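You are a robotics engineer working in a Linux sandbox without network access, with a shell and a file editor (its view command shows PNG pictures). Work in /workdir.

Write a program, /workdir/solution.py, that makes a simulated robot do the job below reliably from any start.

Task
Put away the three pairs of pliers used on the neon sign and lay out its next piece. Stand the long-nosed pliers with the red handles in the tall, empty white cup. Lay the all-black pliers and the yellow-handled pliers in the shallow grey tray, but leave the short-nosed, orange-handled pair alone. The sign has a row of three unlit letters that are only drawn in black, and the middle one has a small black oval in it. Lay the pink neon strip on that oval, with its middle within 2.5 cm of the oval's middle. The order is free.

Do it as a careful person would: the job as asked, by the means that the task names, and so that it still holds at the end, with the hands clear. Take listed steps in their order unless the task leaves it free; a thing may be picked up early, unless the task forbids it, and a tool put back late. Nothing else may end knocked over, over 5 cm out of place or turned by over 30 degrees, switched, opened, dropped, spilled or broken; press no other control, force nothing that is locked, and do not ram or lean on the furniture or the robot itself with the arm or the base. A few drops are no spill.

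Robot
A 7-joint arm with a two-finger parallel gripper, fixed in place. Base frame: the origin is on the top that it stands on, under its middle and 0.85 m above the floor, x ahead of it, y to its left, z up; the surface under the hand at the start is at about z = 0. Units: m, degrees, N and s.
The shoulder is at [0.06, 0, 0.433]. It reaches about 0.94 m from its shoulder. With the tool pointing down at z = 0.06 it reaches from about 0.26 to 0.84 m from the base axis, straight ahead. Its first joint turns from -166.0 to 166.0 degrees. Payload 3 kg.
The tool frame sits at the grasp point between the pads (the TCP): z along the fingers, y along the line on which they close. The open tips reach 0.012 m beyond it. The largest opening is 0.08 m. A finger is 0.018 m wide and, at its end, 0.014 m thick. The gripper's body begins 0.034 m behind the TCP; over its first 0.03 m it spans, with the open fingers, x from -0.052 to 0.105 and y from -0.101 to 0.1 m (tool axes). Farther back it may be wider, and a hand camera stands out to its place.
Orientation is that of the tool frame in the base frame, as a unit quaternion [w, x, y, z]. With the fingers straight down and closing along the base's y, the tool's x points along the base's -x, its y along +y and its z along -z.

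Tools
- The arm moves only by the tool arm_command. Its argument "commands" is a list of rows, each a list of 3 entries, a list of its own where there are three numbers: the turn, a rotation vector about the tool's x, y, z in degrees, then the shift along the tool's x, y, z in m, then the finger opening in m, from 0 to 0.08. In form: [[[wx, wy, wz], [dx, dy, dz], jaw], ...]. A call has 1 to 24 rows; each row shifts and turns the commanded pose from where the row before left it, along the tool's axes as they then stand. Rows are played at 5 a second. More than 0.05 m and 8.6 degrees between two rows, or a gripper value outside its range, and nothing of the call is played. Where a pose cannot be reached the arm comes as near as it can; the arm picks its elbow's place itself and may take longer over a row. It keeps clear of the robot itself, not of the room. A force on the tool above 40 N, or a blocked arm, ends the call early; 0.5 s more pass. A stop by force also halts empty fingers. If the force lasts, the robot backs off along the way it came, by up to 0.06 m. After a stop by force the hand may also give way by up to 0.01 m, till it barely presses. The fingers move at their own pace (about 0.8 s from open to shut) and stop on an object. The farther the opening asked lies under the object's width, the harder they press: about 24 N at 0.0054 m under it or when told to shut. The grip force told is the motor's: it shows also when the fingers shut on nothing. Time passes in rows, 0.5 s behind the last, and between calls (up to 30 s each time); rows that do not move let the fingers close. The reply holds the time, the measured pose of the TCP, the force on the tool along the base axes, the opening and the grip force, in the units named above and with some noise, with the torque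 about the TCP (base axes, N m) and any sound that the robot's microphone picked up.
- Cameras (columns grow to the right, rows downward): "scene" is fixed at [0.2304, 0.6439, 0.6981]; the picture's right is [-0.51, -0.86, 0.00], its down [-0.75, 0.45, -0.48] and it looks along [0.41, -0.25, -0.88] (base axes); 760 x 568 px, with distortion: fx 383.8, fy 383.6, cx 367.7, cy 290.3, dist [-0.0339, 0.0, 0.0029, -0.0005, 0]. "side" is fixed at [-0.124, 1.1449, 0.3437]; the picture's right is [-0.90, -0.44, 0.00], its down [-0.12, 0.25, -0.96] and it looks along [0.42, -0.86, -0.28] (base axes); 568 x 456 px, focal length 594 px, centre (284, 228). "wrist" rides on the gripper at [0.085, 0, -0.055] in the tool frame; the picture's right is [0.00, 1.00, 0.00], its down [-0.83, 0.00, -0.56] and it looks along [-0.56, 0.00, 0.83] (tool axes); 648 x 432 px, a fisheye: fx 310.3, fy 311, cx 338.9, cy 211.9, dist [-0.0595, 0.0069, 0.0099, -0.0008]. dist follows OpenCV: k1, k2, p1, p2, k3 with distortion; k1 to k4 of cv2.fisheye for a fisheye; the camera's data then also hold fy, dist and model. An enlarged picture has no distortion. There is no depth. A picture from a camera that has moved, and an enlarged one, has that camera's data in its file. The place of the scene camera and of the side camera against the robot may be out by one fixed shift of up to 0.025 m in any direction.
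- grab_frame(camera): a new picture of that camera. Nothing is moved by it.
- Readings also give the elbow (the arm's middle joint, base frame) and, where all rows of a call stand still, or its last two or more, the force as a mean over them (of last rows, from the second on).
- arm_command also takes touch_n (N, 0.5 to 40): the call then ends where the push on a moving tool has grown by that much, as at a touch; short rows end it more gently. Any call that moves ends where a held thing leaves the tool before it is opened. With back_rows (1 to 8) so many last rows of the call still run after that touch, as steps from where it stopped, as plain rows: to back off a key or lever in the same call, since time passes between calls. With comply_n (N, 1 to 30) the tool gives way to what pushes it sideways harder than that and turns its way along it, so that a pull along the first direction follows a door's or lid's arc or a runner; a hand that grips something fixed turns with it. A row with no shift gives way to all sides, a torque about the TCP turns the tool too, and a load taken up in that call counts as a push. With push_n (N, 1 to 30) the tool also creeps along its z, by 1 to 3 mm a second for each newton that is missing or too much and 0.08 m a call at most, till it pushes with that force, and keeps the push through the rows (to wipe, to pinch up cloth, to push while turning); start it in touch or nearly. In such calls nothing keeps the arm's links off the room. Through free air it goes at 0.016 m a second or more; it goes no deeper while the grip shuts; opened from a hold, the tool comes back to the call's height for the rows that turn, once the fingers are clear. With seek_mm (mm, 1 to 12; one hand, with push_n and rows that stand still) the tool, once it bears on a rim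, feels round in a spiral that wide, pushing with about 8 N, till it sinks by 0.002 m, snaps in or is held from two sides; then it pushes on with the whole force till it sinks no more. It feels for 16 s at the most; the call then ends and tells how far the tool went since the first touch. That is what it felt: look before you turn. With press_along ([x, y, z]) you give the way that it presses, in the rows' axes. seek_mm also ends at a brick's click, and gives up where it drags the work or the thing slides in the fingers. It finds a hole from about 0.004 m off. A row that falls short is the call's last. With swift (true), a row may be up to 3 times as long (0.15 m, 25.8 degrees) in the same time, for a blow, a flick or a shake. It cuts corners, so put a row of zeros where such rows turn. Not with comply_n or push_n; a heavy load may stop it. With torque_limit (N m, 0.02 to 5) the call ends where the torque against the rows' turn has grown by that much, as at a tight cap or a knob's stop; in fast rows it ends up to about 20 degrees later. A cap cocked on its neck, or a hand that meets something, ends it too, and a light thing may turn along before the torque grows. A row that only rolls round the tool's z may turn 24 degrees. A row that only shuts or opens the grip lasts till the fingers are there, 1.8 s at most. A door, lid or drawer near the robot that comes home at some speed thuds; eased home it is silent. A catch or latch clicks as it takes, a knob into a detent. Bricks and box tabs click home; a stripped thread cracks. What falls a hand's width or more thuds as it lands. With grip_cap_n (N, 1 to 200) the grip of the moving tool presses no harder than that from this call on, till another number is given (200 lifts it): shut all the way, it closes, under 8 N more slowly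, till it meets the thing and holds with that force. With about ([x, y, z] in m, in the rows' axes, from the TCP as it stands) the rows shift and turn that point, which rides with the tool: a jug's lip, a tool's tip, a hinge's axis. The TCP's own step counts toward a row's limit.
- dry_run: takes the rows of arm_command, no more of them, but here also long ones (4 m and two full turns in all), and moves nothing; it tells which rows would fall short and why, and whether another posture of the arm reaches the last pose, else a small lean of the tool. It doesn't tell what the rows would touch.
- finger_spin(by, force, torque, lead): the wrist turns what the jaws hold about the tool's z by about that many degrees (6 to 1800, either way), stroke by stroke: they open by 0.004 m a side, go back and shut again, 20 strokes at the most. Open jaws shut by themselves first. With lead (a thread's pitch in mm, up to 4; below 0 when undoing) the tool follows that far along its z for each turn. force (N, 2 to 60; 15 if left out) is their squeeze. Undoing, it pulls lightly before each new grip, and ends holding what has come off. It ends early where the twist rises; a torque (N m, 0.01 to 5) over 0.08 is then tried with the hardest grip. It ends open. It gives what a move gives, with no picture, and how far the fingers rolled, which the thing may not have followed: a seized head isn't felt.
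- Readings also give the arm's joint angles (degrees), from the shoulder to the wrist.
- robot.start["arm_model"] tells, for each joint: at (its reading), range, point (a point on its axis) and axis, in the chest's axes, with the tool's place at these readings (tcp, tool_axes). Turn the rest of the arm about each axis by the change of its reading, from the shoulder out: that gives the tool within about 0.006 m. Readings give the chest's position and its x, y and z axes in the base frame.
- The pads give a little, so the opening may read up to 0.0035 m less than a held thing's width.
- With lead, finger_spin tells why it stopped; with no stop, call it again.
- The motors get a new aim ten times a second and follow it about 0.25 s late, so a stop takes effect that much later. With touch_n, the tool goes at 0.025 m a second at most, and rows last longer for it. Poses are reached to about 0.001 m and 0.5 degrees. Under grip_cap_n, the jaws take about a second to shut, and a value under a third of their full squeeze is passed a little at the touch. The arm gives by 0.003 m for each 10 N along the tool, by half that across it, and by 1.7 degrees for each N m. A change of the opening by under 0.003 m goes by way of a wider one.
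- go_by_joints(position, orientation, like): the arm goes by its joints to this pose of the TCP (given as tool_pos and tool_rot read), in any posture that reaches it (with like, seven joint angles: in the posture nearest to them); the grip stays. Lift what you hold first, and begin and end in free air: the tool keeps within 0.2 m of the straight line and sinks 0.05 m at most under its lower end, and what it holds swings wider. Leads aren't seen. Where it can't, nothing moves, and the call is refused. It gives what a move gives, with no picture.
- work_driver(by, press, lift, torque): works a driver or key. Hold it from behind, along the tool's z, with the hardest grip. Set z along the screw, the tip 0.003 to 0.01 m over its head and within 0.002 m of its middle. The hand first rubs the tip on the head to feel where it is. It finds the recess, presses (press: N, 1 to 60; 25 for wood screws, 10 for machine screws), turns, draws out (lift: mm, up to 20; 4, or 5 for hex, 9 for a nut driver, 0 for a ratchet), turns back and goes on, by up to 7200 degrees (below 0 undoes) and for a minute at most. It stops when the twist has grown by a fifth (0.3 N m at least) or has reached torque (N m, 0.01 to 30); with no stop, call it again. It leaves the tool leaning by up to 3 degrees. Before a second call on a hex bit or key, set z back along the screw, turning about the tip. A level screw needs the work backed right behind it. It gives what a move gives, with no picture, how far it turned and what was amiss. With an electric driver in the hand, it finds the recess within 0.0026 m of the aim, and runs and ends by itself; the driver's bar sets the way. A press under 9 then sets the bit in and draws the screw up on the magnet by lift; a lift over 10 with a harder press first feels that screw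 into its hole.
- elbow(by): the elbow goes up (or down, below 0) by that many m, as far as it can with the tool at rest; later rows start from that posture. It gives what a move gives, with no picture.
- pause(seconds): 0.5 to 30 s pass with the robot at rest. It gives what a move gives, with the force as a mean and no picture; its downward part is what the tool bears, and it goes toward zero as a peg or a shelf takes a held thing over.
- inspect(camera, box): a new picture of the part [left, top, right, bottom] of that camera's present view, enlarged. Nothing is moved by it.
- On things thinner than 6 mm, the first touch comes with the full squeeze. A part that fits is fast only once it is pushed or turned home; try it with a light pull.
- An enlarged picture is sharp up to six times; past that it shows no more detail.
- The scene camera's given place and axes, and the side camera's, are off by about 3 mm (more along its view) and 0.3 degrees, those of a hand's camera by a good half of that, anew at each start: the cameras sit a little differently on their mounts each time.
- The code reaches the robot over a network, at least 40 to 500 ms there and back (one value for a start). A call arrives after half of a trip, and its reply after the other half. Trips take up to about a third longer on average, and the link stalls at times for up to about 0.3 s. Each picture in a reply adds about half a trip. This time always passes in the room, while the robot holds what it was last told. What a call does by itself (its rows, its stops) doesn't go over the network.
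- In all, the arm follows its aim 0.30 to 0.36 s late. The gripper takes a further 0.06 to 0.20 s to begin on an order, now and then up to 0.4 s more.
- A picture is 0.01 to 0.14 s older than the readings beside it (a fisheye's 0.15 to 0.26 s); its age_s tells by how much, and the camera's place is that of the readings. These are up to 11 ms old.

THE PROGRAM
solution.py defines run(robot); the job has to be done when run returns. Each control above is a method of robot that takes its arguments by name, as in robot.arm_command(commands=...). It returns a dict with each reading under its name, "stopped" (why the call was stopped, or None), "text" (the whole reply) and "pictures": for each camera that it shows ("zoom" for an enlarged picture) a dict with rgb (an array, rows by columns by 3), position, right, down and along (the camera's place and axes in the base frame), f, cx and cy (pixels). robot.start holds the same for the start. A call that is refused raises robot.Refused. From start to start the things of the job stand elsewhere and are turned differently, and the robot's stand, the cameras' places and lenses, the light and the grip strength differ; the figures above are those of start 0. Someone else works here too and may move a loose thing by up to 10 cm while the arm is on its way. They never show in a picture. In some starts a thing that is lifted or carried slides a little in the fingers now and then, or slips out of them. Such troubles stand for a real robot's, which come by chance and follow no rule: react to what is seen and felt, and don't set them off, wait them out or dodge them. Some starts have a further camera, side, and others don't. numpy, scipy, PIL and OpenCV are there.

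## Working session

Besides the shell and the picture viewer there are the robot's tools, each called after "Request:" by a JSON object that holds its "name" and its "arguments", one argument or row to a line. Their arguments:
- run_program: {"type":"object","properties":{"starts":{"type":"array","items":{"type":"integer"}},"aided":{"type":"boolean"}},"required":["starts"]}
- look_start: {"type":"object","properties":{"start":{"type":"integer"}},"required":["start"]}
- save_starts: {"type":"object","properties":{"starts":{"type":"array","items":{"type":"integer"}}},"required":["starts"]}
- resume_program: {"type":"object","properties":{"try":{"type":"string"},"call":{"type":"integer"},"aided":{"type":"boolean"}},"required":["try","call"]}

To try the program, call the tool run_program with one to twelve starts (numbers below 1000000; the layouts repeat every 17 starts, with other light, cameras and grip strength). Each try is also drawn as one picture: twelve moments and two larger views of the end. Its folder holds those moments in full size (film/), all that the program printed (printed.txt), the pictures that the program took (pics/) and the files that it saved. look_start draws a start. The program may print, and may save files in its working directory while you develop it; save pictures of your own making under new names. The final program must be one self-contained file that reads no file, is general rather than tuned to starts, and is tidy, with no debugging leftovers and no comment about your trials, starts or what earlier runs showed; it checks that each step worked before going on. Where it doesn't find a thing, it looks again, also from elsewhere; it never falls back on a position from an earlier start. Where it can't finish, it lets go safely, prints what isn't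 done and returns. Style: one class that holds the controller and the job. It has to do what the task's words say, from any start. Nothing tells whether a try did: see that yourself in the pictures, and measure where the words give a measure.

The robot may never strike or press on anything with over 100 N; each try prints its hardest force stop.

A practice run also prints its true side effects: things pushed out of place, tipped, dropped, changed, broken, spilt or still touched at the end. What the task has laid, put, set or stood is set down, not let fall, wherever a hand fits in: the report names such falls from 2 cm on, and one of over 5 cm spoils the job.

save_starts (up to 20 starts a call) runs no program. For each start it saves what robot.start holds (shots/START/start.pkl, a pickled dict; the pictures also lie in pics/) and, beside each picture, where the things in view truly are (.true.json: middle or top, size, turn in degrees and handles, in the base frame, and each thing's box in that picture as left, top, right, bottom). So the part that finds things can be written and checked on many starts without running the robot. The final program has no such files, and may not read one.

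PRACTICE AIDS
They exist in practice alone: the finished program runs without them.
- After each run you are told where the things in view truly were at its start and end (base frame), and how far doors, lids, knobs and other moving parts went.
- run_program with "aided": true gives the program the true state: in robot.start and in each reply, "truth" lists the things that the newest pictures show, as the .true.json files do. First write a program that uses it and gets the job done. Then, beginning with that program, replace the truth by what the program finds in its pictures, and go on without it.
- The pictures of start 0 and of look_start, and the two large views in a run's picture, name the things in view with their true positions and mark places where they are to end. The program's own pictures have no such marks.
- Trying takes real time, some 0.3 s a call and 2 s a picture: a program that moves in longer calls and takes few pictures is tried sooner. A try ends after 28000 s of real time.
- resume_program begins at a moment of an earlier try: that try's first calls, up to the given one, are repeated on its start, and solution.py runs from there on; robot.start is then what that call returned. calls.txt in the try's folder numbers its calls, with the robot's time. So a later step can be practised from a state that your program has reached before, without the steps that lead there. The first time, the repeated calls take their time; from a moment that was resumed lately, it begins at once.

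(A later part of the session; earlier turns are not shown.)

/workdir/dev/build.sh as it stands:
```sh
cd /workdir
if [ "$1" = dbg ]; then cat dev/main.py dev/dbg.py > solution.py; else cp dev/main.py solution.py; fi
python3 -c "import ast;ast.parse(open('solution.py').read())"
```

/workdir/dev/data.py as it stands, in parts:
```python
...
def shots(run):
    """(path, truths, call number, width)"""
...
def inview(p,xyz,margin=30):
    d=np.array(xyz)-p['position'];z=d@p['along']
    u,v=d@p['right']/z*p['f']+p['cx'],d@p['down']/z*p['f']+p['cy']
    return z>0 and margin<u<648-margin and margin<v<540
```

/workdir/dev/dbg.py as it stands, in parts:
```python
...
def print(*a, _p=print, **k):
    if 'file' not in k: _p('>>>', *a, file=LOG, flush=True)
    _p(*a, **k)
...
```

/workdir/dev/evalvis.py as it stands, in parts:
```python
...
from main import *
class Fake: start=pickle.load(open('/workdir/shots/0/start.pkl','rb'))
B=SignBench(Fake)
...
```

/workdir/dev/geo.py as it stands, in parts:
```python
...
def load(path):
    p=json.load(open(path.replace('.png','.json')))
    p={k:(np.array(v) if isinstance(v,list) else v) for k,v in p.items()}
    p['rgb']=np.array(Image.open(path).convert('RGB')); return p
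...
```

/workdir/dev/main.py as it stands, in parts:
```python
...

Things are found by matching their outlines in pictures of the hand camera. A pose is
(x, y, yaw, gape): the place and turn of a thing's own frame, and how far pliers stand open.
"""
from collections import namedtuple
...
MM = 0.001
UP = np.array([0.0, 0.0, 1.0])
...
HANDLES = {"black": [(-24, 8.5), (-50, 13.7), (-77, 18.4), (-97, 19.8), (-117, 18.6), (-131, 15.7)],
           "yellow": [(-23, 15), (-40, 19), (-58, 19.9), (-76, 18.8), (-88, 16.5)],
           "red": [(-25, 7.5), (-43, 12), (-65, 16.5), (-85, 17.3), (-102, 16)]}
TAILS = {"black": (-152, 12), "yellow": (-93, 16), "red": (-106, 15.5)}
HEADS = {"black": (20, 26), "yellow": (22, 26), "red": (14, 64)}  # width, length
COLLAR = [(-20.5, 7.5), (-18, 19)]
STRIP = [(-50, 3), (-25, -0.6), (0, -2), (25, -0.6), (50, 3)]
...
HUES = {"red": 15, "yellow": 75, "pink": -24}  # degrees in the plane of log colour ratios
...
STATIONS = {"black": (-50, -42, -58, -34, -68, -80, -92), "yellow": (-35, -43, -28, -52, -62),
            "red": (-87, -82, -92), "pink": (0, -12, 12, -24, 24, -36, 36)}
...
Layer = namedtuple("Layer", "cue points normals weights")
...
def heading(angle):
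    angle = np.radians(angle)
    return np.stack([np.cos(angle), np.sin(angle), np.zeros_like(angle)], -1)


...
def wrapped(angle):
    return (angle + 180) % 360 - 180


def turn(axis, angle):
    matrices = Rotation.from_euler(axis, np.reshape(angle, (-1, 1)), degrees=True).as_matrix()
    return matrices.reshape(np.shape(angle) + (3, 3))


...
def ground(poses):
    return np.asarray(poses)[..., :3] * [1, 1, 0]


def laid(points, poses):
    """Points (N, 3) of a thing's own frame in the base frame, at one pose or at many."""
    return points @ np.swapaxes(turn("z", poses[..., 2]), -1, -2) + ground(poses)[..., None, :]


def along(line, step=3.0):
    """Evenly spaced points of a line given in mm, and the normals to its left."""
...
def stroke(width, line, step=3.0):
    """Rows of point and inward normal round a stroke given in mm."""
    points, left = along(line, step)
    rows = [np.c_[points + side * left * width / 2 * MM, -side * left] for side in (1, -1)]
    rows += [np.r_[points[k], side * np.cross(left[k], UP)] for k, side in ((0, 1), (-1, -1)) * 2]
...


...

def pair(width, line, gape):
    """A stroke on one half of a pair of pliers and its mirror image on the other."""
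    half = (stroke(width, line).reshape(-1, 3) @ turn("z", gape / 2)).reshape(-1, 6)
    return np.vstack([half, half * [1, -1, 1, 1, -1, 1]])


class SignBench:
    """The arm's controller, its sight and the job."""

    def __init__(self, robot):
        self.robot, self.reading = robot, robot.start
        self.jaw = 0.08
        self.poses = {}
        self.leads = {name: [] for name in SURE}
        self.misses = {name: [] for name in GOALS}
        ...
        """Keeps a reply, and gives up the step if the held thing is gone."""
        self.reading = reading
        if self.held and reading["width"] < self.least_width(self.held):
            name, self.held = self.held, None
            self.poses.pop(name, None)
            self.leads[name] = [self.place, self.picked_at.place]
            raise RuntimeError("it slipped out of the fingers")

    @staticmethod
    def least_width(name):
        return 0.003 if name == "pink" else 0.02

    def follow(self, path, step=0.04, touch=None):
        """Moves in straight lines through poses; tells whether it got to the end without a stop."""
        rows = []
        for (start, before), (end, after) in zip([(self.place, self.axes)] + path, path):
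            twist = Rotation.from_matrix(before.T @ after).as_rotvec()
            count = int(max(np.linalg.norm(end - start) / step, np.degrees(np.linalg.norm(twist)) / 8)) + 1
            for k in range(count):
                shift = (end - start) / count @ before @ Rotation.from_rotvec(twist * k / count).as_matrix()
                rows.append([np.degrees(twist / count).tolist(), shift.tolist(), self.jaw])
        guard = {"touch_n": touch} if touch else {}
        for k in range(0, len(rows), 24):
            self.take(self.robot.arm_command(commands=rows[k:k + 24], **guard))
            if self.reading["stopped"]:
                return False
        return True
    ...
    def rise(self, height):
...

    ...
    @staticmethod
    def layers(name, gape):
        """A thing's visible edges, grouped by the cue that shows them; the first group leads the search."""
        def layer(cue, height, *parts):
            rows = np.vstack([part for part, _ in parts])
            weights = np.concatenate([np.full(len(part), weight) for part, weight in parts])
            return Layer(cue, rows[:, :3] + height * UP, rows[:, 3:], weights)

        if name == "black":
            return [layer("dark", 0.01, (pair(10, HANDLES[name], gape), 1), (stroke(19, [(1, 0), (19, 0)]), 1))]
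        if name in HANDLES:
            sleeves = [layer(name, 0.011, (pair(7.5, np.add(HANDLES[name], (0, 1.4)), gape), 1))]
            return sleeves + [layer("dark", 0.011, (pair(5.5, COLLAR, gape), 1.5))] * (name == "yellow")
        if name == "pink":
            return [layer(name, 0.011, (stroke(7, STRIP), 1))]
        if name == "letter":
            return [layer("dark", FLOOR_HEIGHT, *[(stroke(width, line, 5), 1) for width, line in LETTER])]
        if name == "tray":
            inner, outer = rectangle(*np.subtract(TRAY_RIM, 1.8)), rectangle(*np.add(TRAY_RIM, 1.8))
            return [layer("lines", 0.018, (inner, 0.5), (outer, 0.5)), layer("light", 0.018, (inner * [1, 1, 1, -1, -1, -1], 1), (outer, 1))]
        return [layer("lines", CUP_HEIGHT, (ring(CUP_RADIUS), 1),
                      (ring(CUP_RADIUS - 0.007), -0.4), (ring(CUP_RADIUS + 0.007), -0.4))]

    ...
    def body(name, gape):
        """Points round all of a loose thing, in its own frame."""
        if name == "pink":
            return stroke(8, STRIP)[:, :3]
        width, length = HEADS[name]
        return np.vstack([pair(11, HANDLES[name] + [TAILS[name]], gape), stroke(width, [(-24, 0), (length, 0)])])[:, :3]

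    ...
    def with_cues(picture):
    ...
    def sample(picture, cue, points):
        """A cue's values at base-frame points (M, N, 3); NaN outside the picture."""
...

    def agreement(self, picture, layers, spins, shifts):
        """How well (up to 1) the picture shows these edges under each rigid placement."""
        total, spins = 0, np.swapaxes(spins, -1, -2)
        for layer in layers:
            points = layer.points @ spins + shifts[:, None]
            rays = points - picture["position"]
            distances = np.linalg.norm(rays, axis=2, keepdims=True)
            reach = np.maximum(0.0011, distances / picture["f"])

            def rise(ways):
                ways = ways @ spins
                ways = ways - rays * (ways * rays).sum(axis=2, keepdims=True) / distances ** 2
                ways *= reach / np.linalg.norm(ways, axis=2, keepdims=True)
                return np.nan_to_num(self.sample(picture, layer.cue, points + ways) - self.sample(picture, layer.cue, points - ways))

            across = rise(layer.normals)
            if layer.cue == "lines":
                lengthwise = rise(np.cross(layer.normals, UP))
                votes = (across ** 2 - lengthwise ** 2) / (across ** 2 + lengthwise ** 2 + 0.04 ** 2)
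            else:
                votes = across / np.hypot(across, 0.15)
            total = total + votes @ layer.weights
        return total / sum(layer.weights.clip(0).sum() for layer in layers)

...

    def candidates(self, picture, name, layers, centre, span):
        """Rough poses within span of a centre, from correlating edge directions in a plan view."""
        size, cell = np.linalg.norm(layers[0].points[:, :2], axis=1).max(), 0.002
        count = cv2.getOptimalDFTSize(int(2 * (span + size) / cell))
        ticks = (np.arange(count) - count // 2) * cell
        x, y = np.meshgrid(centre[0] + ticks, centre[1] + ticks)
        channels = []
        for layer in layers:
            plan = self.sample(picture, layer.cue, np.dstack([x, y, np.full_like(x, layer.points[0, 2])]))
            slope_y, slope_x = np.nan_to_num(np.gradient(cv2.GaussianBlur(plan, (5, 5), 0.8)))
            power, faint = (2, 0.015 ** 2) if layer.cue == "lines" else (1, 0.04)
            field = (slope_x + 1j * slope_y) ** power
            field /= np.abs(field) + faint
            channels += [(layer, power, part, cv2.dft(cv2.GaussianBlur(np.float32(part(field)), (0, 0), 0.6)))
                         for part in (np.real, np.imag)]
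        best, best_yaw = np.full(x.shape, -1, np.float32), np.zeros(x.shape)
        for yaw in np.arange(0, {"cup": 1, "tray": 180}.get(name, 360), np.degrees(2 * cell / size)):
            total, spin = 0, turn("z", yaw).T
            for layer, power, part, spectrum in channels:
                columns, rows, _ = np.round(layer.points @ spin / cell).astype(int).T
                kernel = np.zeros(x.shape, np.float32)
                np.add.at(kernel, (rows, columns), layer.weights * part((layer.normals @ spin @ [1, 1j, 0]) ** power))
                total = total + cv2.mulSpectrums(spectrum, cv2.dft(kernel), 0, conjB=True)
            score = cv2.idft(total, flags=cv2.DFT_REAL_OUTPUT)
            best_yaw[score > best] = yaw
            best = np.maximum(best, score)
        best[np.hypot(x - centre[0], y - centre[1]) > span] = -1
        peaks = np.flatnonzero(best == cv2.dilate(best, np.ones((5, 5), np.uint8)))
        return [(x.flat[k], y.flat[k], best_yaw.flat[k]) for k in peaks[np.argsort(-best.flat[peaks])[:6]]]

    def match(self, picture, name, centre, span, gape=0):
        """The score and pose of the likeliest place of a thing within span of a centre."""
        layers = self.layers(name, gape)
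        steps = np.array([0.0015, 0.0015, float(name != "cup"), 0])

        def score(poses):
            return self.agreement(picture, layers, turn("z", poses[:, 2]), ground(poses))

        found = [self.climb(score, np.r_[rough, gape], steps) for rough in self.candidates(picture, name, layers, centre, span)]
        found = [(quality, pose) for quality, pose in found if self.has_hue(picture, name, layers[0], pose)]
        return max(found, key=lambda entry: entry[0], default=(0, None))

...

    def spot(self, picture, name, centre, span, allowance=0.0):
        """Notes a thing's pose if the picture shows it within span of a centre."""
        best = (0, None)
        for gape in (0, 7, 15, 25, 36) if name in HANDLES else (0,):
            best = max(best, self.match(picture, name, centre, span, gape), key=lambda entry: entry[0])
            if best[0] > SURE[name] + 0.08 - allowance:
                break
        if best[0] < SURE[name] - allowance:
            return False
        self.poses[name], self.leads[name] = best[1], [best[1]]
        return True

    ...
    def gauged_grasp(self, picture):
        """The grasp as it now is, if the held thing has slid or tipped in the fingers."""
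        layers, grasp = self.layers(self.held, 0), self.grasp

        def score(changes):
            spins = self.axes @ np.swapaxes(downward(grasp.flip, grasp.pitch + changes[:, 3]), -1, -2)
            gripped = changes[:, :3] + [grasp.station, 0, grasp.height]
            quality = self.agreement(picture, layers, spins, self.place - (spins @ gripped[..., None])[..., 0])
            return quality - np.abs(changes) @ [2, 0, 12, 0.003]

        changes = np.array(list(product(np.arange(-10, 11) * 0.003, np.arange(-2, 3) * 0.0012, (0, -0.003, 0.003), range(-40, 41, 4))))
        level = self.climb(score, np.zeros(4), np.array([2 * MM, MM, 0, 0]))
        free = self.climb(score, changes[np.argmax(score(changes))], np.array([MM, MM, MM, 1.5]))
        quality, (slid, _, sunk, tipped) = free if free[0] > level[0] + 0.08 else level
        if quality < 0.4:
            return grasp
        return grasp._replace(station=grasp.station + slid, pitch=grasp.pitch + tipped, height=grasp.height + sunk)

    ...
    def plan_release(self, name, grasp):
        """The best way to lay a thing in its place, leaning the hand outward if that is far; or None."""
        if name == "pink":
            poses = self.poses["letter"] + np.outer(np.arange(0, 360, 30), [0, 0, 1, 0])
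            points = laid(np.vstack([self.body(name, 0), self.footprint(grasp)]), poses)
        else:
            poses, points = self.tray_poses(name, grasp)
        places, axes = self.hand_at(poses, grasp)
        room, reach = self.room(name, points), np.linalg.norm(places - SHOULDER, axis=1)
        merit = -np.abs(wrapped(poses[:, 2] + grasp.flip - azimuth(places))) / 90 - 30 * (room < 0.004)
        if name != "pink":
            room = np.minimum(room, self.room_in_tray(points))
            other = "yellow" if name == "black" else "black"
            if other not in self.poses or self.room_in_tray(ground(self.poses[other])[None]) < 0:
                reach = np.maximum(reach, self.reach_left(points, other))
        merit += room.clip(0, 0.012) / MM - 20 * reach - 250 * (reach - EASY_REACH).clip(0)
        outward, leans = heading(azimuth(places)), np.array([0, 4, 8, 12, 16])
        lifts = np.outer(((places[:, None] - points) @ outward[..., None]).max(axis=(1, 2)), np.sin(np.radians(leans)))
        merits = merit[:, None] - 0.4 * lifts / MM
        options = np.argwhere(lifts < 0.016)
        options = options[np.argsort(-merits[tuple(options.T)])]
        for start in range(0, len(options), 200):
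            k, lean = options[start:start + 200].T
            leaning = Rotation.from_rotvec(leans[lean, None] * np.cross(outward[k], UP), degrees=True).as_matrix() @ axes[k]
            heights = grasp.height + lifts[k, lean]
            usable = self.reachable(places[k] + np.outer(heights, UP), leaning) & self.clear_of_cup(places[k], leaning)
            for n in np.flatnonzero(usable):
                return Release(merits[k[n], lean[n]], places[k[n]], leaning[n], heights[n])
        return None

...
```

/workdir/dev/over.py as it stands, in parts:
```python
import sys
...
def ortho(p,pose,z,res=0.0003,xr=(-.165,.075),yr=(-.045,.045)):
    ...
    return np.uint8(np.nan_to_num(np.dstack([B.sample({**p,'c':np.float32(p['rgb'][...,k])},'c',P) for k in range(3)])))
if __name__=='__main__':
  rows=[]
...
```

View /workdir/dev/a.png

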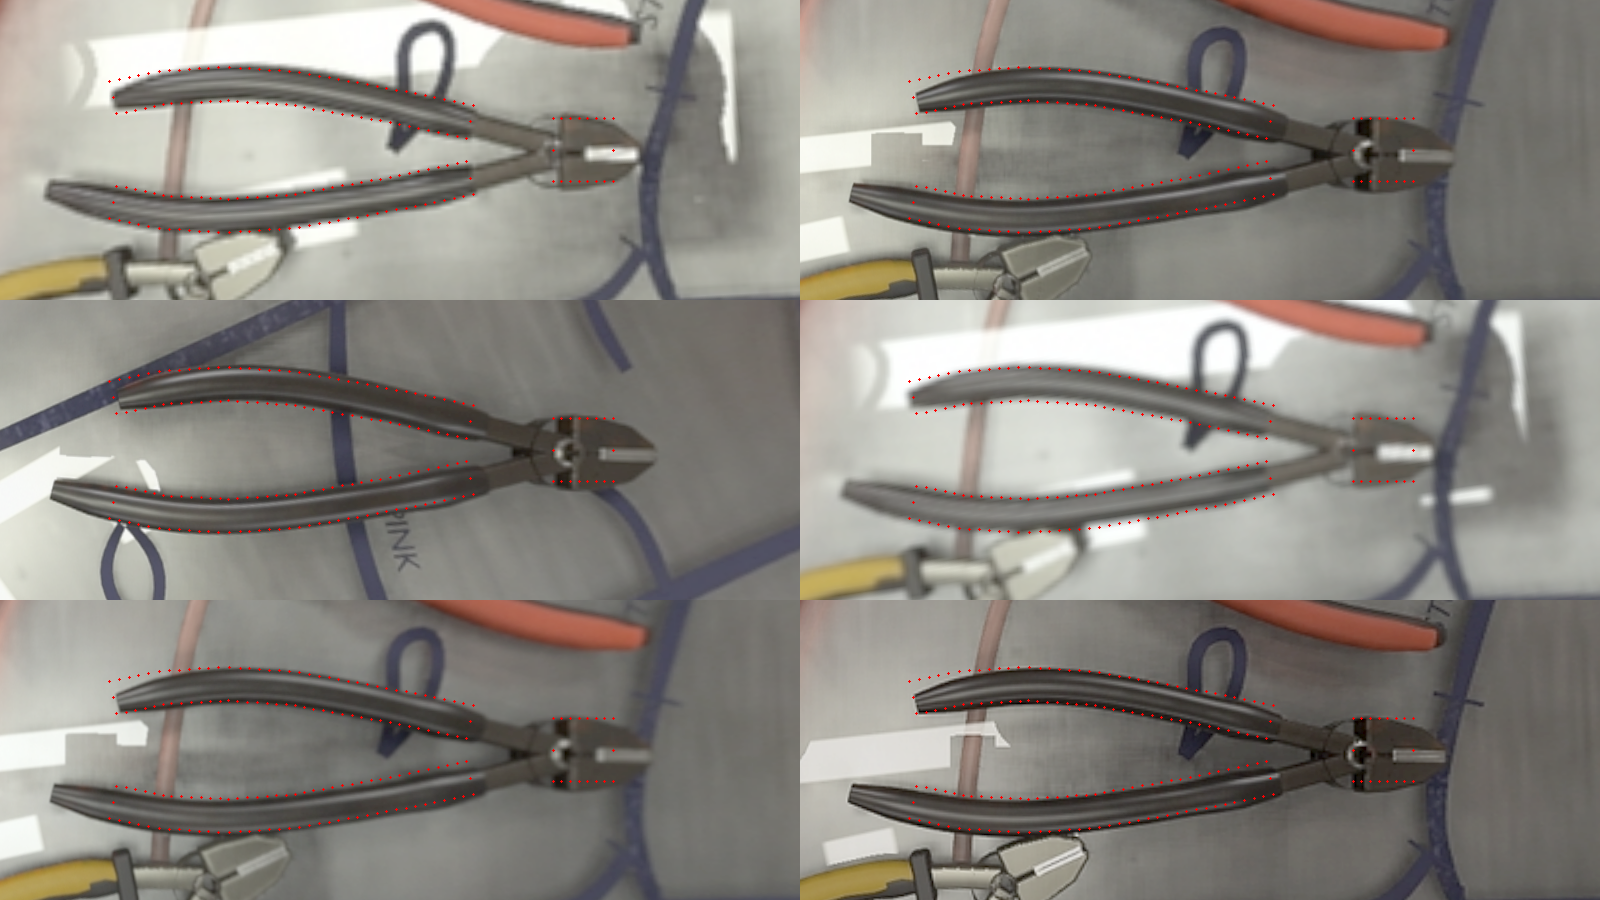

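```bash
cd /workdir && python3 - <<'EOF'
s=open('dev/main.py').read()
def rep(a,b):
    global s
    assert s.count(a)>=1,a
    s=s.replace(a,b)
def cut(start,end,new):
    global s
    i=s.index(start); j=s.index(end,i)
    s=s[:i]+new+s[j:]
rep('''Things are found by matching their outlines in pictures of the hand camera. A pose is
(x, y, yaw, gape): the place and turn of a thing's own frame, and how far pliers stand open.''',
'''Things are found by matching their outlines in pictures of the hand camera. A pose is
(x, y, yaw, gape, lift, tilt): the place and turn of a thing's own frame, how far pliers stand
open, and how a thing that does not lie flat is raised and tipped.''')
cut('def pair(','class SignBench','''def mirrored(rows):
    return np.vstack([rows, rows * [1, -1, 1, 1, -1, 1]])


def opened(vectors, points, gapes):
    """Vectors at these points of shut pliers, once the handles stand open by one gape or by many."""
    angles = np.multiply.outer(np.radians(gapes) / -2, np.sign(points[:, 1]) * (points[:, 0] < 0))[..., None]
    return vectors + np.sin(angles) * np.cross(UP, vectors) + (np.cos(angles) - 1) * ground(vectors)


''')
rep('COLLAR = [(-20.5, 7.5), (-18, 19)]','''YELLOW_COLLAR = [(-20.5, 7.5), (-18, 19)]
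BLACK_SHANK, BLACK_HEAD = [(-22, 8), (-12, 5)], [(27, 0.5), (23, 5), (15, 9.5), (3, 10)]''')
rep('def layers(name, gape):','def layers(name):')
rep('''            return [layer("dark", 0.01, (pair(10, HANDLES[name], gape), 1), (stroke(19, [(1, 0), (19, 0)]), 1))]''',
'''            half = np.vstack([stroke(9.5, HANDLES[name][:-1])[:-4], stroke(5, BLACK_SHANK)[:-4], np.hstack(along(BLACK_HEAD, 2))])
            return [layer("dark", 0.011, (mirrored(half), 1))]''')
rep('(pair(7.5, np.add(HANDLES[name], (0, 1.4)), gape), 1)','(mirrored(stroke(7.5, np.add(HANDLES[name], (0, 1.4)))), 1)')
rep('(pair(5.5, COLLAR, gape), 1.5)','(mirrored(stroke(5.5, YELLOW_COLLAR)), 1.5)')
rep('''        return np.vstack([pair(11, HANDLES[name] + [TAILS[name]], gape), stroke(width, [(-24, 0), (length, 0)])])[:, :3]''',
'''        handles = mirrored(stroke(11, HANDLES[name] + [TAILS[name]]))[:, :3]
        return np.vstack([opened(handles, handles, gape), stroke(width, [(-24, 0), (length, 0)])[:, :3]])''')
rep('def agreement(self, picture, layers, spins, shifts):','def agreement(self, picture, layers, spins, shifts, gapes=0):')
rep('points = layer.points @ spins + shifts[:, None]','points = opened(layer.points, layer.points, gapes) @ spins + shifts[:, None]')
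rep('across = rise(layer.normals)','across = rise(opened(layer.normals, layer.points, gapes))')
cut('    @staticmethod\n    def climb','    def candidates','''    @staticmethod
    def climb(score, start, steps):
        """The best score near a start and where it lies, by ever finer grids."""
        grid, best = np.array(list(product(*[(0, -1, 1) if step else (0,) for step in steps]))), start
        for k in range(13):
            trials = best + grid * steps * 0.82 ** k
            scores = score(trials)
            best = trials[np.argmax(scores)]
        return scores.max(), best

''')
rep('''    def candidates(self, picture, name, layers, centre, span):
        """Rough poses within span of a centre, from correlating edge directions in a plan view."""
''','''    def candidates(self, picture, name, centre, span, gape):
        """Rough poses within span of a centre, from correlating edge directions in a plan view."""
        layers = [layer._replace(points=opened(layer.points, layer.points, gape), normals=opened(layer.normals, layer.points, gape))
                  for layer in self.layers(name)]
''')
rep('''        return [(x.flat[k], y.flat[k], best_yaw.flat[k]) for k in peaks[np.argsort(-best.flat[peaks])[:6]]]''',
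'''        return [np.array([x.flat[k], y.flat[k], best_yaw.flat[k], gape, 0, 0]) for k in peaks[np.argsort(-best.flat[peaks])[:6]]]''')
cut('    def match(self','    def spot(self','''    def fit(self, picture, name, start, flat=True):
        """The score and pose of the best fit of a thing near a rough pose."""
        layers = self.layers(name)
        steps = np.array([0.0015, 0.0015, 1.2 * (name != "cup"), 1.5 * (name in HANDLES), 0.005 * (not flat), 3 * (not flat)])
        middle = layers[0].points[:, 0].mean()

        def about_origin(trials):
            return trials - middle * np.pad(heading(trials[..., 2]), [(0, 0)] * (trials.ndim - 1) + [(0, 3)])

        def score(trials):
            spins = turn("z", trials[:, 2]) @ turn("y", trials[:, 5])
            shifts = ground(trials) + np.outer(trials[:, 4], UP) - middle * spins[..., 0]
            return self.agreement(picture, layers, spins, shifts, trials[:, 3].clip(0))

        quality, best = self.climb(score, 2 * start - about_origin(start), steps)
        return quality, about_origin(best)

    def match(self, picture, name, centre, span, gape=0):
        """The score and pose of the likeliest place of a thing within span of a centre."""
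        found = [self.fit(picture, name, rough) for rough in self.candidates(picture, name, centre, span, gape)]
        return max((entry for entry in found if self.has_hue(picture, name, entry[1])), key=lambda entry: entry[0], default=(0, None))

    def has_hue(self, picture, name, pose):
        if name not in HUES:
            return True
        layer = self.layers(name)[0]
        inside = opened(layer.points + 0.003 * layer.normals, layer.points, pose[3])
        return np.mean(np.abs(wrapped(self.sample(picture, "hue", laid(inside, pose)[None]) - HUES[name])) < 16) > 0.5

''')
rep('self.layers(self.held, 0)','self.layers(self.held)')
rep('[0, 0, 1, 0])','np.eye(6)[2])')
open('dev/main.py','w').write(s)
EOF
cat > dev/ev2.py <<'EOF'
import sys,time
from data import *
from main import *
import main
class Fake: start=pickle.load(open('/workdir/shots/0/start.pkl','rb'))
B=SignBench(Fake)
def cases(runs,name,every=1):
    seen=set()
    for run in runs:
        for f,T,n,w in shots(run):
            if name not in T: continue
            p=json.load(open(f.replace('.png','.json')));p={k:np.array(v) for k,v in p.items()};t=T[name]
            key=(run,)+tuple(np.round(np.r_[p['position']*30,t[:2]*100]))
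            if key in seen: continue
            seen.add(key)
            ends=[(0,),(0,)] if name in('tray','cup') else {'black':(.02,-.13),'yellow':(0,-.09),'red':(-.02,-.1),'pink':(-.05,.05)}[name]
            if t[3]<0.045 and all(inview(p,np.r_[t[:2],t[3]]+e*heading(t[2])) for e in ends) and np.linalg.norm(p['position'][:2]-t[:2])<0.45: yield run,n,f,t,p['position'][2]
if __name__=='__main__':
  name=sys.argv[1]
  for run,n,f,t,z in cases(sys.argv[2].split(','),name):
    p=B.with_cues(load(f));t0=time.time()
    r=[B.fit(p,name,c) for g in ((0,) if z>.5 else (0,8)) for c in B.candidates(p,name,t,0.2 if z<.5 else .4,g)]
    r=sorted([x for x in r if B.has_hue(p,name,x[1])],key=lambda x:-x[0])
    ok=lambda x:np.linalg.norm(x[1][:2]-t[:2])<0.025 and abs(wrapped((x[1][2]-t[2])*(2 if name=='pink' else 1)))<20
    good=[x for x in r if ok(x)];bad=[x for x in r if not ok(x)]
    s=f'{run[1:3]}/{run[9:]} #{n} z{z:.2f} '
    if good:
        q,pose=good[0];e=(pose[:2]-t[:2])@turn('z',t[2])[:2,:2]*1e3
        q2,p2=B.fit(p,name,pose,False)
        s+=f'{q:.2f} e({e[0]:.0f},{e[1]:.0f}) g{pose[3]:.0f} free {q2:.2f} l{p2[4]*1e3:.0f} t{p2[5]:.0f}'
    else: s+='MISS'
    if bad: s+=f' | {bad[0][0]:.2f} {B.fit(p,name,bad[0][1],False)[0]:.2f}'
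    print(s,(f'TILT{t[4]:.0f} z{t[3]}' if t[4]>2 else ''),flush=True)
EOF
cd dev; time OMP_NUM_THREADS=1 python3 ev2.py black 010_start5,010_start0,009_start5,009_start11
```

```text
10/5 #3 z0.62 0.93 e(-0,0) g-0 free 0.93 l4 t0 | 0.63 0.64 
10/5 #6 z0.62 0.89 e(1,-1) g1 free 0.90 l3 t1 | 0.73 0.77 
10/5 #16 z0.33 0.86 e(2,-0) g-0 free 0.90 l12 t-5 | 0.56 0.59 
10/5 #20 z0.17 0.59 e(-5,-2) g0 free 0.70 l3 t-8 | 0.64 0.67 
10/5 #33 z0.33 0.80 e(-1,3) g1 free 0.81 l-7 t4 | 0.64 0.64 
10/5 #37 z0.17 0.63 e(6,-1) g1 free 0.68 l-6 t-3 | 0.52 0.62 
10/5 #50 z0.33 0.73 e(2,-0) g3 free 0.78 l15 t3 | 0.52 0.53 
10/5 #53 z0.33 0.72 e(2,-1) g3 free 0.80 l26 t5 | 0.51 0.51 
10/5 #56 z0.62 0.83 e(3,-1) g3 free 0.85 l-16 t-13 | 0.62 0.62 
10/5 #59 z0.62 0.94 e(1,-0) g3 free 0.94 l2 t4 | 0.63 0.64 
10/5 #68 z0.33 0.88 e(1,-0) g3 free 0.91 l8 t-3 | 0.56 0.57 
10/5 #74 z0.33 0.90 e(2,-1) g3 free 0.90 l0 t-2 | 0.59 0.59 
10/5 #77 z0.33 0.90 e(2,-1) g3 free 0.93 l17 t-4 | 0.56 0.59 
10/5 #86 z0.62 0.79 e(0,3) g4 free 0.79 l0 t1 | 0.68 0.68 
10/5 #89 z0.62 0.89 e(0,-0) g3 free 0.91 l17 t-7 | 0.66 0.66 
10/5 #131 z0.33 0.67 e(4,-1) g7 free 0.67 l0 t-0 | 0.50 0.50 
10/5 #198 z0.33 0.72 e(-3,4) g0 free 0.73 l-1 t3 | 0.60 0.60 
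10/5 #201 z0.17 0.62 e(1,6) g5 free 0.63 l0 t1 | 0.47 0.48 
10/5 #211 z0.17 0.65 e(5,-3) g6 free 0.65 l0 t-0 | 0.50 0.50 
10/5 #222 z0.33 0.58 e(2,0) g1 free 0.66 l3 t-0 | 0.49 0.50 
10/0 #3 z0.62 0.84 e(-6,3) g0 free 0.85 l0 t6 | 0.68 0.68 
10/0 #6 z0.62 0.93 e(-3,1) g-0 free 0.93 l0 t0 | 0.61 0.68 
10/0 #9 z0.62 0.90 e(1,-1) g1 free 0.90 l4 t2 | 0.67 0.72 
10/0 #16 z0.33 0.87 e(0,0) g0 free 0.89 l12 t-6 | 0.55 0.56 
10/0 #20 z0.17 0.56 e(-1,-4) g3 free 0.63 l-8 t-11 | 0.64 0.64 
10/0 #41 z0.38 0.87 e(1,-1) g0 free 0.88 l1 t-5 | 0.58 0.62 
10/0 #59 z0.16 0.77 e(-5,6) g1 free 0.79 l-0 t4 | 0.58 0.60 
10/0 #88 z0.42 MISS | 0.73 0.74 
10/0 #103 z0.42 0.78 e(-12,-2) g2 free 0.81 l10 t6 | 0.58 0.62 
10/0 #107 z0.33 0.54 e(4,-3) g1 free 0.55 l-0 t2 | 0.43 0.45 
10/0 #110 z0.17 0.83 e(-1,-6) g1 free 0.83 l0 t0 | 0.64 0.72 
09/5 #3 z0.62 0.94 e(-1,0) g0 free 0.94 l1 t-1 | 0.63 0.64 
09/5 #6 z0.62 0.89 e(2,-1) g1 free 0.89 l1 t0 | 0.72 0.76 
09/5 #16 z0.33 0.85 e(1,-0) g0 free 0.89 l10 t-4 | 0.55 0.57 
09/5 #20 z0.17 0.59 e(-3,-3) g0 free 0.69 l1 t-6 | 0.64 0.67 
09/5 #33 z0.33 0.65 e(7,-21) g9 free 0.66 l4 t-2 | 0.61 0.68 TILT23 z0.039
09/5 #39 z0.33 0.76 e(7,-10) g5 free 0.76 l4 t3 | 0.53 0.55 TILT23 z0.039
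09/5 #45 z0.62 MISS | 0.60 0.60 TILT23 z0.039
09/5 #48 z0.62 MISS | 0.71 0.76 TILT23 z0.039
09/5 #60 z0.33 MISS | 0.50 0.50 TILT23 z0.039
09/5 #66 z0.33 0.52 e(17,-8) g3 free 0.54 l3 t6 | 0.51 0.51 TILT23 z0.039
09/5 #78 z0.62 0.66 e(20,-2) g2 free 0.68 l8 t-2 | 0.60 0.60 TILT23 z0.039
09/5 #90 z0.33 MISS | 0.62 0.64 TILT23 z0.039
09/5 #99 z0.33 MISS | 0.60 0.63 TILT23 z0.039
09/5 #118 z0.38 0.75 e(3,-8) g5 free 0.76 l-1 t5 | 0.63 0.69 TILT23 z0.039
09/11 #6 z0.62 0.90 e(-5,-1) g-0 free 0.91 l4 t-0 | 0.62 0.65 
09/11 #9 z0.62 0.93 e(-1,-2) g0 free 0.94 l-1 t-1 | 0.72 0.73 
09/11 #16 z0.33 0.81 e(-2,-1) g-0 free 0.84 l4 t-3 | 0.52 0.53 
09/11 #20 z0.19 0.62 e(-5,-3) g0 free 0.68 l3 t-9 | 0.57 0.57 
09/11 #77 z0.33 0.82 e(-3,-1) g0 free 0.84 l4 t1 | 0.49 0.54 
09/11 #81 z0.16 0.68 e(-1,-3) g1 free 0.75 l-2 t4 | 0.66 0.66 
09/11 #148 z0.17 0.70 e(-1,-3) g0 free 0.74 l-1 t5 | 0.68 0.68 
09/11 #178 z0.33 0.64 e(-0,3) g0 free 0.76 l-24 t-2 | 0.58 0.58 
09/11 #182 z0.20 0.70 e(-2,4) g1 free 0.75 l-11 t2 | 0.51 0.51 
real	1m23.257s
user	1m22.626s
sys	0m0.802s
```

```bash
cd /workdir/dev && cat > ev3.py <<'EOF'
import sys,time
from ev2 import *
import inspect,textwrap
src=textwrap.dedent(inspect.getsource(SignBench.agreement))
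def variant(v):
    s=src
    if v=='r2': s=s.replace('np.maximum(0.0011','np.maximum(0.002')
    if v=='r16': s=s.replace('np.maximum(0.0011','np.maximum(0.0016')
    if v=='two':
        s=s.replace('def rise(ways):','def rise(ways,k=1):').replace('ways *= reach /','ways *= k*reach /')
        s=s.replace('votes = across / np.hypot(across, 0.15)','across=(across+rise(opened(layer.normals, layer.points, gapes),2))/2; votes = across / np.hypot(across, 0.15)')
    g=dict(vars(main));exec(s,g);return g['agreement']
name=sys.argv[1]
C=[(run,n,B.with_cues(load(f)),t,z) for run,n,f,t,z in cases(sys.argv[2].split(','),name) if t[4]<3 and z<0.5]
C=[c+(B.candidates(c[2],name,c[3],0.2,0),) for c in C]
for v in sys.argv[3].split(','):
    SignBench.agreement=variant(v);out=[]
    for run,n,p,t,z,cands in C:
        r=[B.fit(p,name,c) for c in cands]
        r=sorted([x for x in r if B.has_hue(p,name,x[1])],key=lambda x:-x[0])
        ok=lambda x:np.linalg.norm(x[1][:2]-t[:2])<0.025 and abs(wrapped((x[1][2]-t[2])*(2 if name=='pink' else 1)))<20
        good=[x for x in r if ok(x)];bad=[x for x in r if not ok(x)]
        if not good: out.append((z,0,bad[0][0] if bad else 0,0,0,n));continue
        q,pose=good[0];st=STATIONS[name][0]*MM
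        e=(pose[:2]+st*heading(pose[2])[:2]-t[:2]-st*heading(t[2])[:2])@turn('z',t[2])[:2,:2]*1e3
        out.append((z,q,bad[0][0] if bad else 0,e[0],e[1],n))
    for lo,hi in((0,.25),(.25,.5)):
        print(v,lo,' '.join(f'{q*100:.0f}/{b*100:.0f}({x:.0f},{y:.0f})' for z,q,b,x,y,n in out if lo<z<hi))
EOF
OMP_NUM_THREADS=1 python3 ev3.py black 010_start5,010_start0,009_start11 base,r16,r2,two
```

```text
base 0 59/64(-5,-2) 63/47(6,-2) 58/46(-13,2) 63/45(-13,5) 56/62(-1,-4) 77/50(-5,5) 83/64(-1,-7) 62/57(-5,-2) 68/66(-1,-3) 70/68(-1,-3) 70/51(-2,5)
base 0.25 86/56(2,0) 80/58(-1,4) 73/52(2,1) 72/51(2,1) 88/55(1,1) 90/55(2,1) 90/53(2,0) 61/50(-0,1) 72/60(-3,5) 58/49(2,1) 87/55(0,0) 87/51(1,-1) 0/65(0,0) 78/58(-12,-0) 54/43(4,-9) 81/52(-2,-1) 82/48(-3,-0) 64/58(-0,5)
r16 0 67/70(-3,-1) 71/55(5,-2) 68/53(-14,2) 69/53(-11,5) 70/69(-4,-1) 83/57(-5,5) 84/65(-1,-7) 70/66(-2,-1) 76/72(-4,-3) 79/74(-1,-3) 67/57(1,5)
r16 0.25 89/60(3,-0) 82/62(-1,4) 78/57(1,2) 76/57(2,1) 92/60(2,1) 94/60(2,1) 93/60(2,0) 66/54(7,-1) 75/63(-2,5) 64/54(0,1) 89/59(2,0) 88/56(1,-1) 0/65(0,0) 78/58(-12,-0) 55/43(4,-9) 86/57(-2,-1) 88/52(-3,-0) 69/62(-1,0)
r2 0 76/74(-3,-1) 72/63(0,-2) 71/56(-15,2) 74/57(-11,5) 75/73(-4,-1) 85/60(-4,5) 86/68(-2,-7) 78/70(-3,-2) 84/75(-4,-3) 85/77(-2,-2) 64/58(-3,5)
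r2 0.25 90/62(4,-0) 82/66(-0,5) 80/60(1,2) 78/61(1,1) 92/63(2,1) 94/63(2,1) 94/64(2,1) 70/58(-1,1) 77/65(-3,4) 69/58(-3,1) 90/60(2,0) 89/61(1,-1) 0/68(0,0) 80/59(-12,-0) 57/44(4,-9) 89/60(1,-1) 89/56(-3,-0) 76/66(-3,0)
two 0 72/70(-6,-1) 73/58(5,-2) 71/54(-15,2) 71/54(-11,5) 74/69(-4,-1) 83/58(-4,5) 86/68(-2,-7) 71/67(-3,-1) 80/74(-4,-3) 81/75(-2,-3) 69/57(1,5)
two 0.25 89/60(3,-0) 82/66(-0,4) 79/58(1,2) 77/59(1,1) 92/62(2,1) 94/61(2,1) 94/62(2,1) 73/56(7,-1) 77/65(-3,4) 69/56(-2,1) 89/59(2,0) 89/60(1,-1) 0/71(0,0) 83/61(-13,0) 57/45(4,-9) 87/59(-2,-1) 88/54(-3,-0) 73/65(-3,0)
```

```bash
cd /workdir/dev && cat > over2.py <<'EOF'
import sys
from ev2 import *
from over import ortho
def votes(p,name,pose):
    out=[]
    for l in B.layers(name):
        for k in range(len(l.points)):
            m=Layer(l.cue,l.points[k:k+1],l.normals[k:k+1],np.ones(1))
            out.append((opened(m.points,m.points,pose[3])[0],B.agreement(p,[m],turn('z',pose[2:3]),ground(pose)[None],pose[3:4])[0]))
    return out
name=sys.argv[1];rows=[]
for a in sys.argv[2:]:
    run,call=a.split(':')
    f,T,n,w=[s for s in shots(run) if s[2]==int(call)][0]
    p=B.with_cues(load(f));t=T[name];q,pose=B.match(p,name,t,0.02)
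    im=ortho(p,pose,0.011); im=np.uint8(255*(im/255)**0.6)
    for P,v in votes(p,name,pose): cv2.circle(im,(int((P[0]+.165)/.0003),int((.045-P[1])/.0003)),2,(int(127-127*v),int(127+127*v),0),-1)
    cv2.putText(im,f'{a} {q:.2f}',(5,20),0,.6,(0,0,255),2);rows.append(im)
cv2.imwrite('a.png',np.vstack([np.hstack(rows[k:k+2]) for k in range(0,len(rows),2)])[...,::-1])
EOF
OMP_NUM_THREADS=1 python3 over2.py black 010_start5:20 010_start0:20 010_start0:110 010_start5:201 010_start5:53 010_start5:222
```

```text
(no output)
```

View /workdir/dev/a.png

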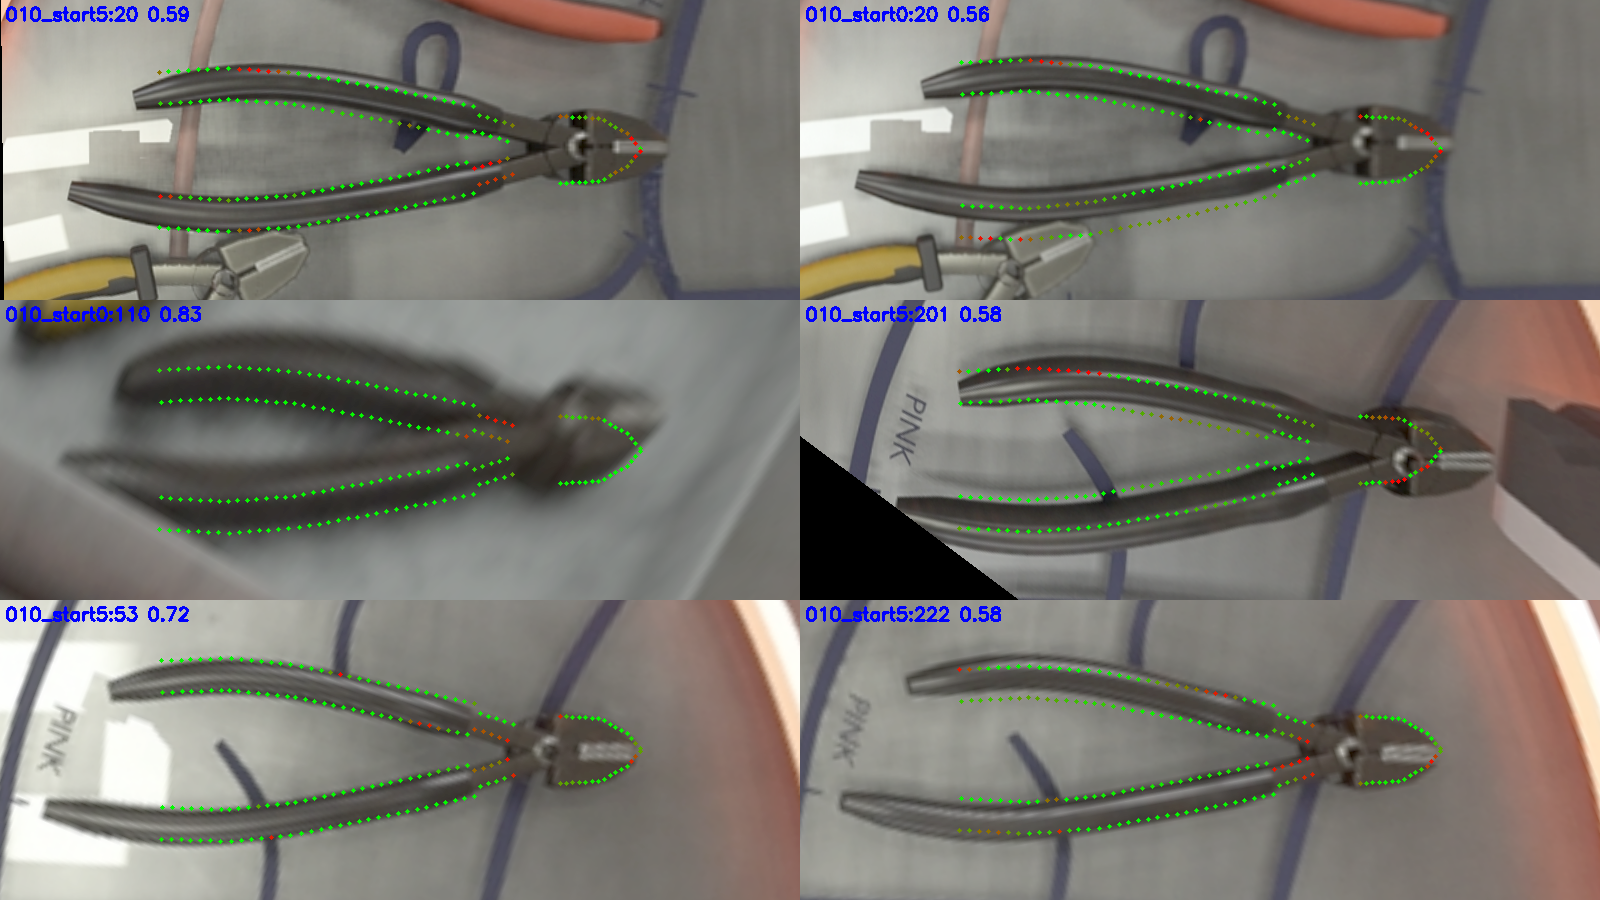

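```bash
cd /workdir/dev && python3 - <<'EOF'
s=open('ev3.py').read()
s=s.replace("    SignBench.agreement=variant(v);out=[]\n    for run,n,p,t,z,cands in C:\n","""    v,cl=v.split(':');SignBench.agreement=variant(v);out=[]
    for run,n,p,t,z,cands in C:
        k=int(float(cl)*MM*p['f']/p['position'][2])|1
        p={**p,'dark':cv2.morphologyEx(p['dark'],cv2.MORPH_CLOSE,cv2.getStructuringElement(cv2.MORPH_ELLIPSE,(k,k)))}
""").replace("if t[4]<3 and z<0.5]","if t[4]<3 and z<0.5 and np.linalg.norm(np.array(json.load(open(f.replace('.png','.json')))['position'][:2])-t[:2])<0.25]")
open('ev3.py','w').write(s)
EOF
OMP_NUM_THREADS=1 python3 ev3.py black 010_start5,010_start0,009_start11,009_start0,008_start11 base:0,base:4,r16:4,r16:6,r2:5,two:5
```

```text
base 0 59/64(-5,-2) 63/47(6,-2) 58/46(-13,2) 56/62(-1,-4) 77/50(-5,5) 62/57(-5,-2) 68/66(-1,-3) 70/51(-2,5) 57/62(3,-4) 65/44(2,-0) 80/59(3,3) 64/45(2,-0) 72/58(-3,-2) 82/60(2,3) 68/51(-1,-0) 83/60(2,3) 67/48(1,-1) 58/61(2,-1) 82/62(3,3) 63/49(1,-1) 81/61(2,3) 64/50(2,-0) 63/56(-5,-2)
base 0.25 86/56(2,0) 80/58(-1,4) 73/52(2,1) 72/51(2,1) 88/55(1,1) 90/55(2,1) 90/53(2,0) 72/60(-3,5) 58/49(2,1) 87/55(0,0) 87/51(1,-1) 81/52(-2,-1) 82/48(-3,-0) 64/58(-0,5) 86/54(1,0) 74/50(-1,2) 75/49(-0,2) 75/49(-1,2) 82/56(0,1) 91/59(0,1) 85/54(1,1) 82/51(1,1) 86/54(-1,1) 77/48(-1,1) 78/49(-1,1) 89/53(1,0) 87/51(-0,0) 88/55(-2,0) 79/50(-0,1) 80/50(-0,1) 82/55(1,1) 88/58(1,1) 80/52(-1,-1) 68/48(-3,-4) 89/61(-1,1) 89/57(-2,1) 89/68(-2,0) 87/73(1,-1)
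base 0 67/59(-4,-2) 76/48(2,-0) 46/46(-21,4) 71/59(0,-1) 72/51(-5,2) 69/56(-1,-1) 73/61(-4,-1) 57/50(-3,5) 69/60(0,-1) 67/44(2,-0) 78/56(4,3) 68/46(2,-0) 77/55(2,-1) 82/59(2,3) 71/50(0,-1) 82/59(3,2) 70/47(1,-1) 76/56(0,-1) 83/60(2,3) 69/48(-0,-0) 82/60(2,3) 69/49(2,-1) 69/55(-1,-1)
base 0.25 86/56(2,0) 78/59(-1,4) 75/51(1,1) 75/51(2,1) 89/55(1,1) 91/55(2,1) 90/53(2,1) 72/60(-3,5) 65/49(2,2) 87/54(0,0) 87/51(1,-1) 82/52(-1,-1) 83/47(-3,-0) 63/57(-1,0) 87/54(1,0) 75/50(-1,2) 76/49(-2,2) 75/49(-1,2) 82/55(0,1) 91/59(0,1) 84/54(1,0) 82/51(1,1) 86/54(-1,1) 78/48(-1,1) 78/49(-1,1) 89/53(1,0) 88/51(1,0) 89/55(-2,1) 79/50(-0,1) 80/50(-0,1) 82/55(-1,1) 88/58(1,0) 81/52(-1,-1) 65/47(-3,-4) 90/60(-1,1) 91/59(-2,1) 91/67(-2,0) 88/73(0,-1)
r16 0 79/69(-3,-1) 84/55(2,-0) 61/53(-14,2) 80/68(-2,-1) 81/57(-8,3) 81/64(-2,-1) 81/70(-4,-2) 61/56(-0,5) 79/68(-3,-1) 75/50(0,-0) 83/63(3,3) 75/51(1,-0) 83/62(1,-1) 86/67(2,3) 82/55(-1,-1) 86/67(2,2) 80/53(-2,-1) 82/63(-0,-2) 87/68(3,2) 79/55(-0,-1) 88/67(3,2) 77/55(-0,-0) 81/64(-3,-1)
r16 0.25 89/60(3,-0) 80/63(-1,4) 80/57(1,1) 80/58(1,1) 92/60(2,1) 94/60(2,1) 93/60(2,0) 75/63(-3,5) 66/53(1,1) 89/58(2,0) 88/57(1,-1) 87/57(-1,-1) 88/52(-3,-0) 72/61(-3,0) 88/57(1,0) 78/54(-1,2) 79/53(-1,2) 78/54(-1,2) 84/62(0,1) 91/59(0,1) 86/58(1,0) 84/52(2,1) 88/59(-2,1) 80/53(-1,2) 81/53(-1,2) 90/59(1,0) 90/54(1,0) 92/57(-1,1) 82/54(-0,1) 83/54(-0,1) 85/64(-1,1) 90/60(1,1) 86/57(-2,-1) 68/47(-3,-4) 90/60(-1,0) 91/62(-2,1) 91/68(-2,0) 88/76(0,-1)
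r16 0 81/61(-3,-2) 84/55(1,-0) 59/53(-13,2) 82/62(-3,-2) 84/55(-7,3) 80/62(-2,-1) 78/61(-7,-2) 61/57(-17,4) 80/61(-1,-2) 79/52(0,-0) 83/58(3,3) 78/51(0,-0) 84/64(-0,-1) 85/63(3,3) 83/54(-1,-1) 85/62(4,2) 83/53(-2,-1) 84/60(-1,-2) 89/63(3,2) 83/56(-1,-0) 88/63(3,2) 82/54(0,-0) 81/62(-3,-1)
r16 0.25 89/57(3,-0) 69/61(2,5) 83/57(1,1) 85/59(1,0) 91/56(2,1) 93/61(2,1) 93/61(2,1) 76/63(-2,5) 78/53(-0,1) 89/57(2,0) 90/56(-1,-1) 87/55(-1,-1) 87/54(-4,-1) 72/58(-3,0) 88/56(1,0) 81/54(-1,2) 82/53(-1,2) 81/53(-1,2) 85/61(0,1) 92/57(-1,1) 85/57(1,0) 84/52(1,1) 89/60(-2,1) 82/53(-1,2) 82/52(-1,2) 89/59(1,0) 90/54(2,0) 94/57(-2,1) 85/54(-1,2) 85/53(-1,1) 88/62(-1,1) 90/58(1,1) 86/55(-2,-1) 60/42(-20,-1) 92/61(-2,0) 94/63(-3,0) 93/65(-2,0) 90/75(-0,-2)
r2 0 86/72(-3,-2) 87/61(1,-0) 64/57(-14,2) 84/72(-1,-2) 87/59(-8,3) 84/69(-3,-1) 84/70(-4,-3) 66/59(-15,3) 84/72(-1,-2) 81/56(1,0) 84/66(3,3) 79/55(1,0) 87/68(-1,-1) 88/70(2,2) 86/59(-1,-0) 88/69(2,2) 86/59(-1,-1) 88/66(-2,-2) 90/70(3,2) 85/61(1,-0) 90/71(3,2) 85/59(-0,-0) 85/69(-3,-1)
r2 0.25 89/60(4,0) 80/66(3,0) 86/61(1,1) 87/62(1,0) 92/61(2,1) 94/64(2,1) 94/64(2,1) 78/66(-2,4) 82/57(-0,1) 90/60(3,-0) 89/61(1,-0) 88/59(-3,-1) 88/58(-3,-0) 77/62(-4,0) 89/60(4,-0) 84/57(-1,2) 85/56(-1,2) 84/56(-1,2) 86/67(0,1) 92/57(-1,1) 86/62(1,0) 85/57(3,1) 90/62(-2,1) 84/56(-1,2) 85/56(-1,2) 90/63(1,0) 91/57(2,0) 95/58(-2,0) 87/57(-0,2) 88/57(-1,1) 89/68(-1,1) 90/60(3,1) 87/59(-3,-1) 71/49(-2,-4) 93/67(-1,0) 94/69(-2,1) 93/70(-2,0) 90/80(1,-2)
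two 0 84/68(-3,-1) 85/58(1,-0) 61/55(-14,2) 83/68(-4,-1) 84/57(-8,3) 82/66(-3,-1) 82/67(-6,-1) 64/57(-15,4) 82/68(-3,-2) 79/54(1,-0) 83/63(3,3) 76/53(1,0) 85/64(-1,-1) 87/67(3,3) 82/55(-1,-0) 87/66(2,2) 82/55(-1,-1) 85/63(-2,-2) 88/67(2,3) 81/57(-0,-0) 88/67(3,3) 81/56(-0,-0) 83/66(-3,-1)
two 0.25 88/58(3,-0) 79/66(3,0) 84/59(1,1) 85/60(1,0) 91/60(2,1) 93/62(2,1) 93/63(2,1) 78/66(-2,5) 81/55(-0,1) 89/59(2,0) 89/61(1,-1) 86/58(1,-1) 87/56(-4,-0) 76/62(-4,0) 87/59(2,0) 82/55(-1,2) 83/54(-1,2) 83/55(-1,2) 85/64(0,1) 93/60(-2,0) 86/61(1,0) 83/54(2,1) 89/61(-2,1) 83/55(-1,2) 84/54(-2,2) 89/62(1,0) 90/56(2,0) 94/57(-2,0) 86/56(-0,1) 86/56(-0,1) 88/65(-1,1) 90/59(1,1) 86/58(-2,-1) 70/49(-1,-4) 94/70(-1,0) 94/73(-2,0) 94/71(-2,0) 91/82(1,-2)
```

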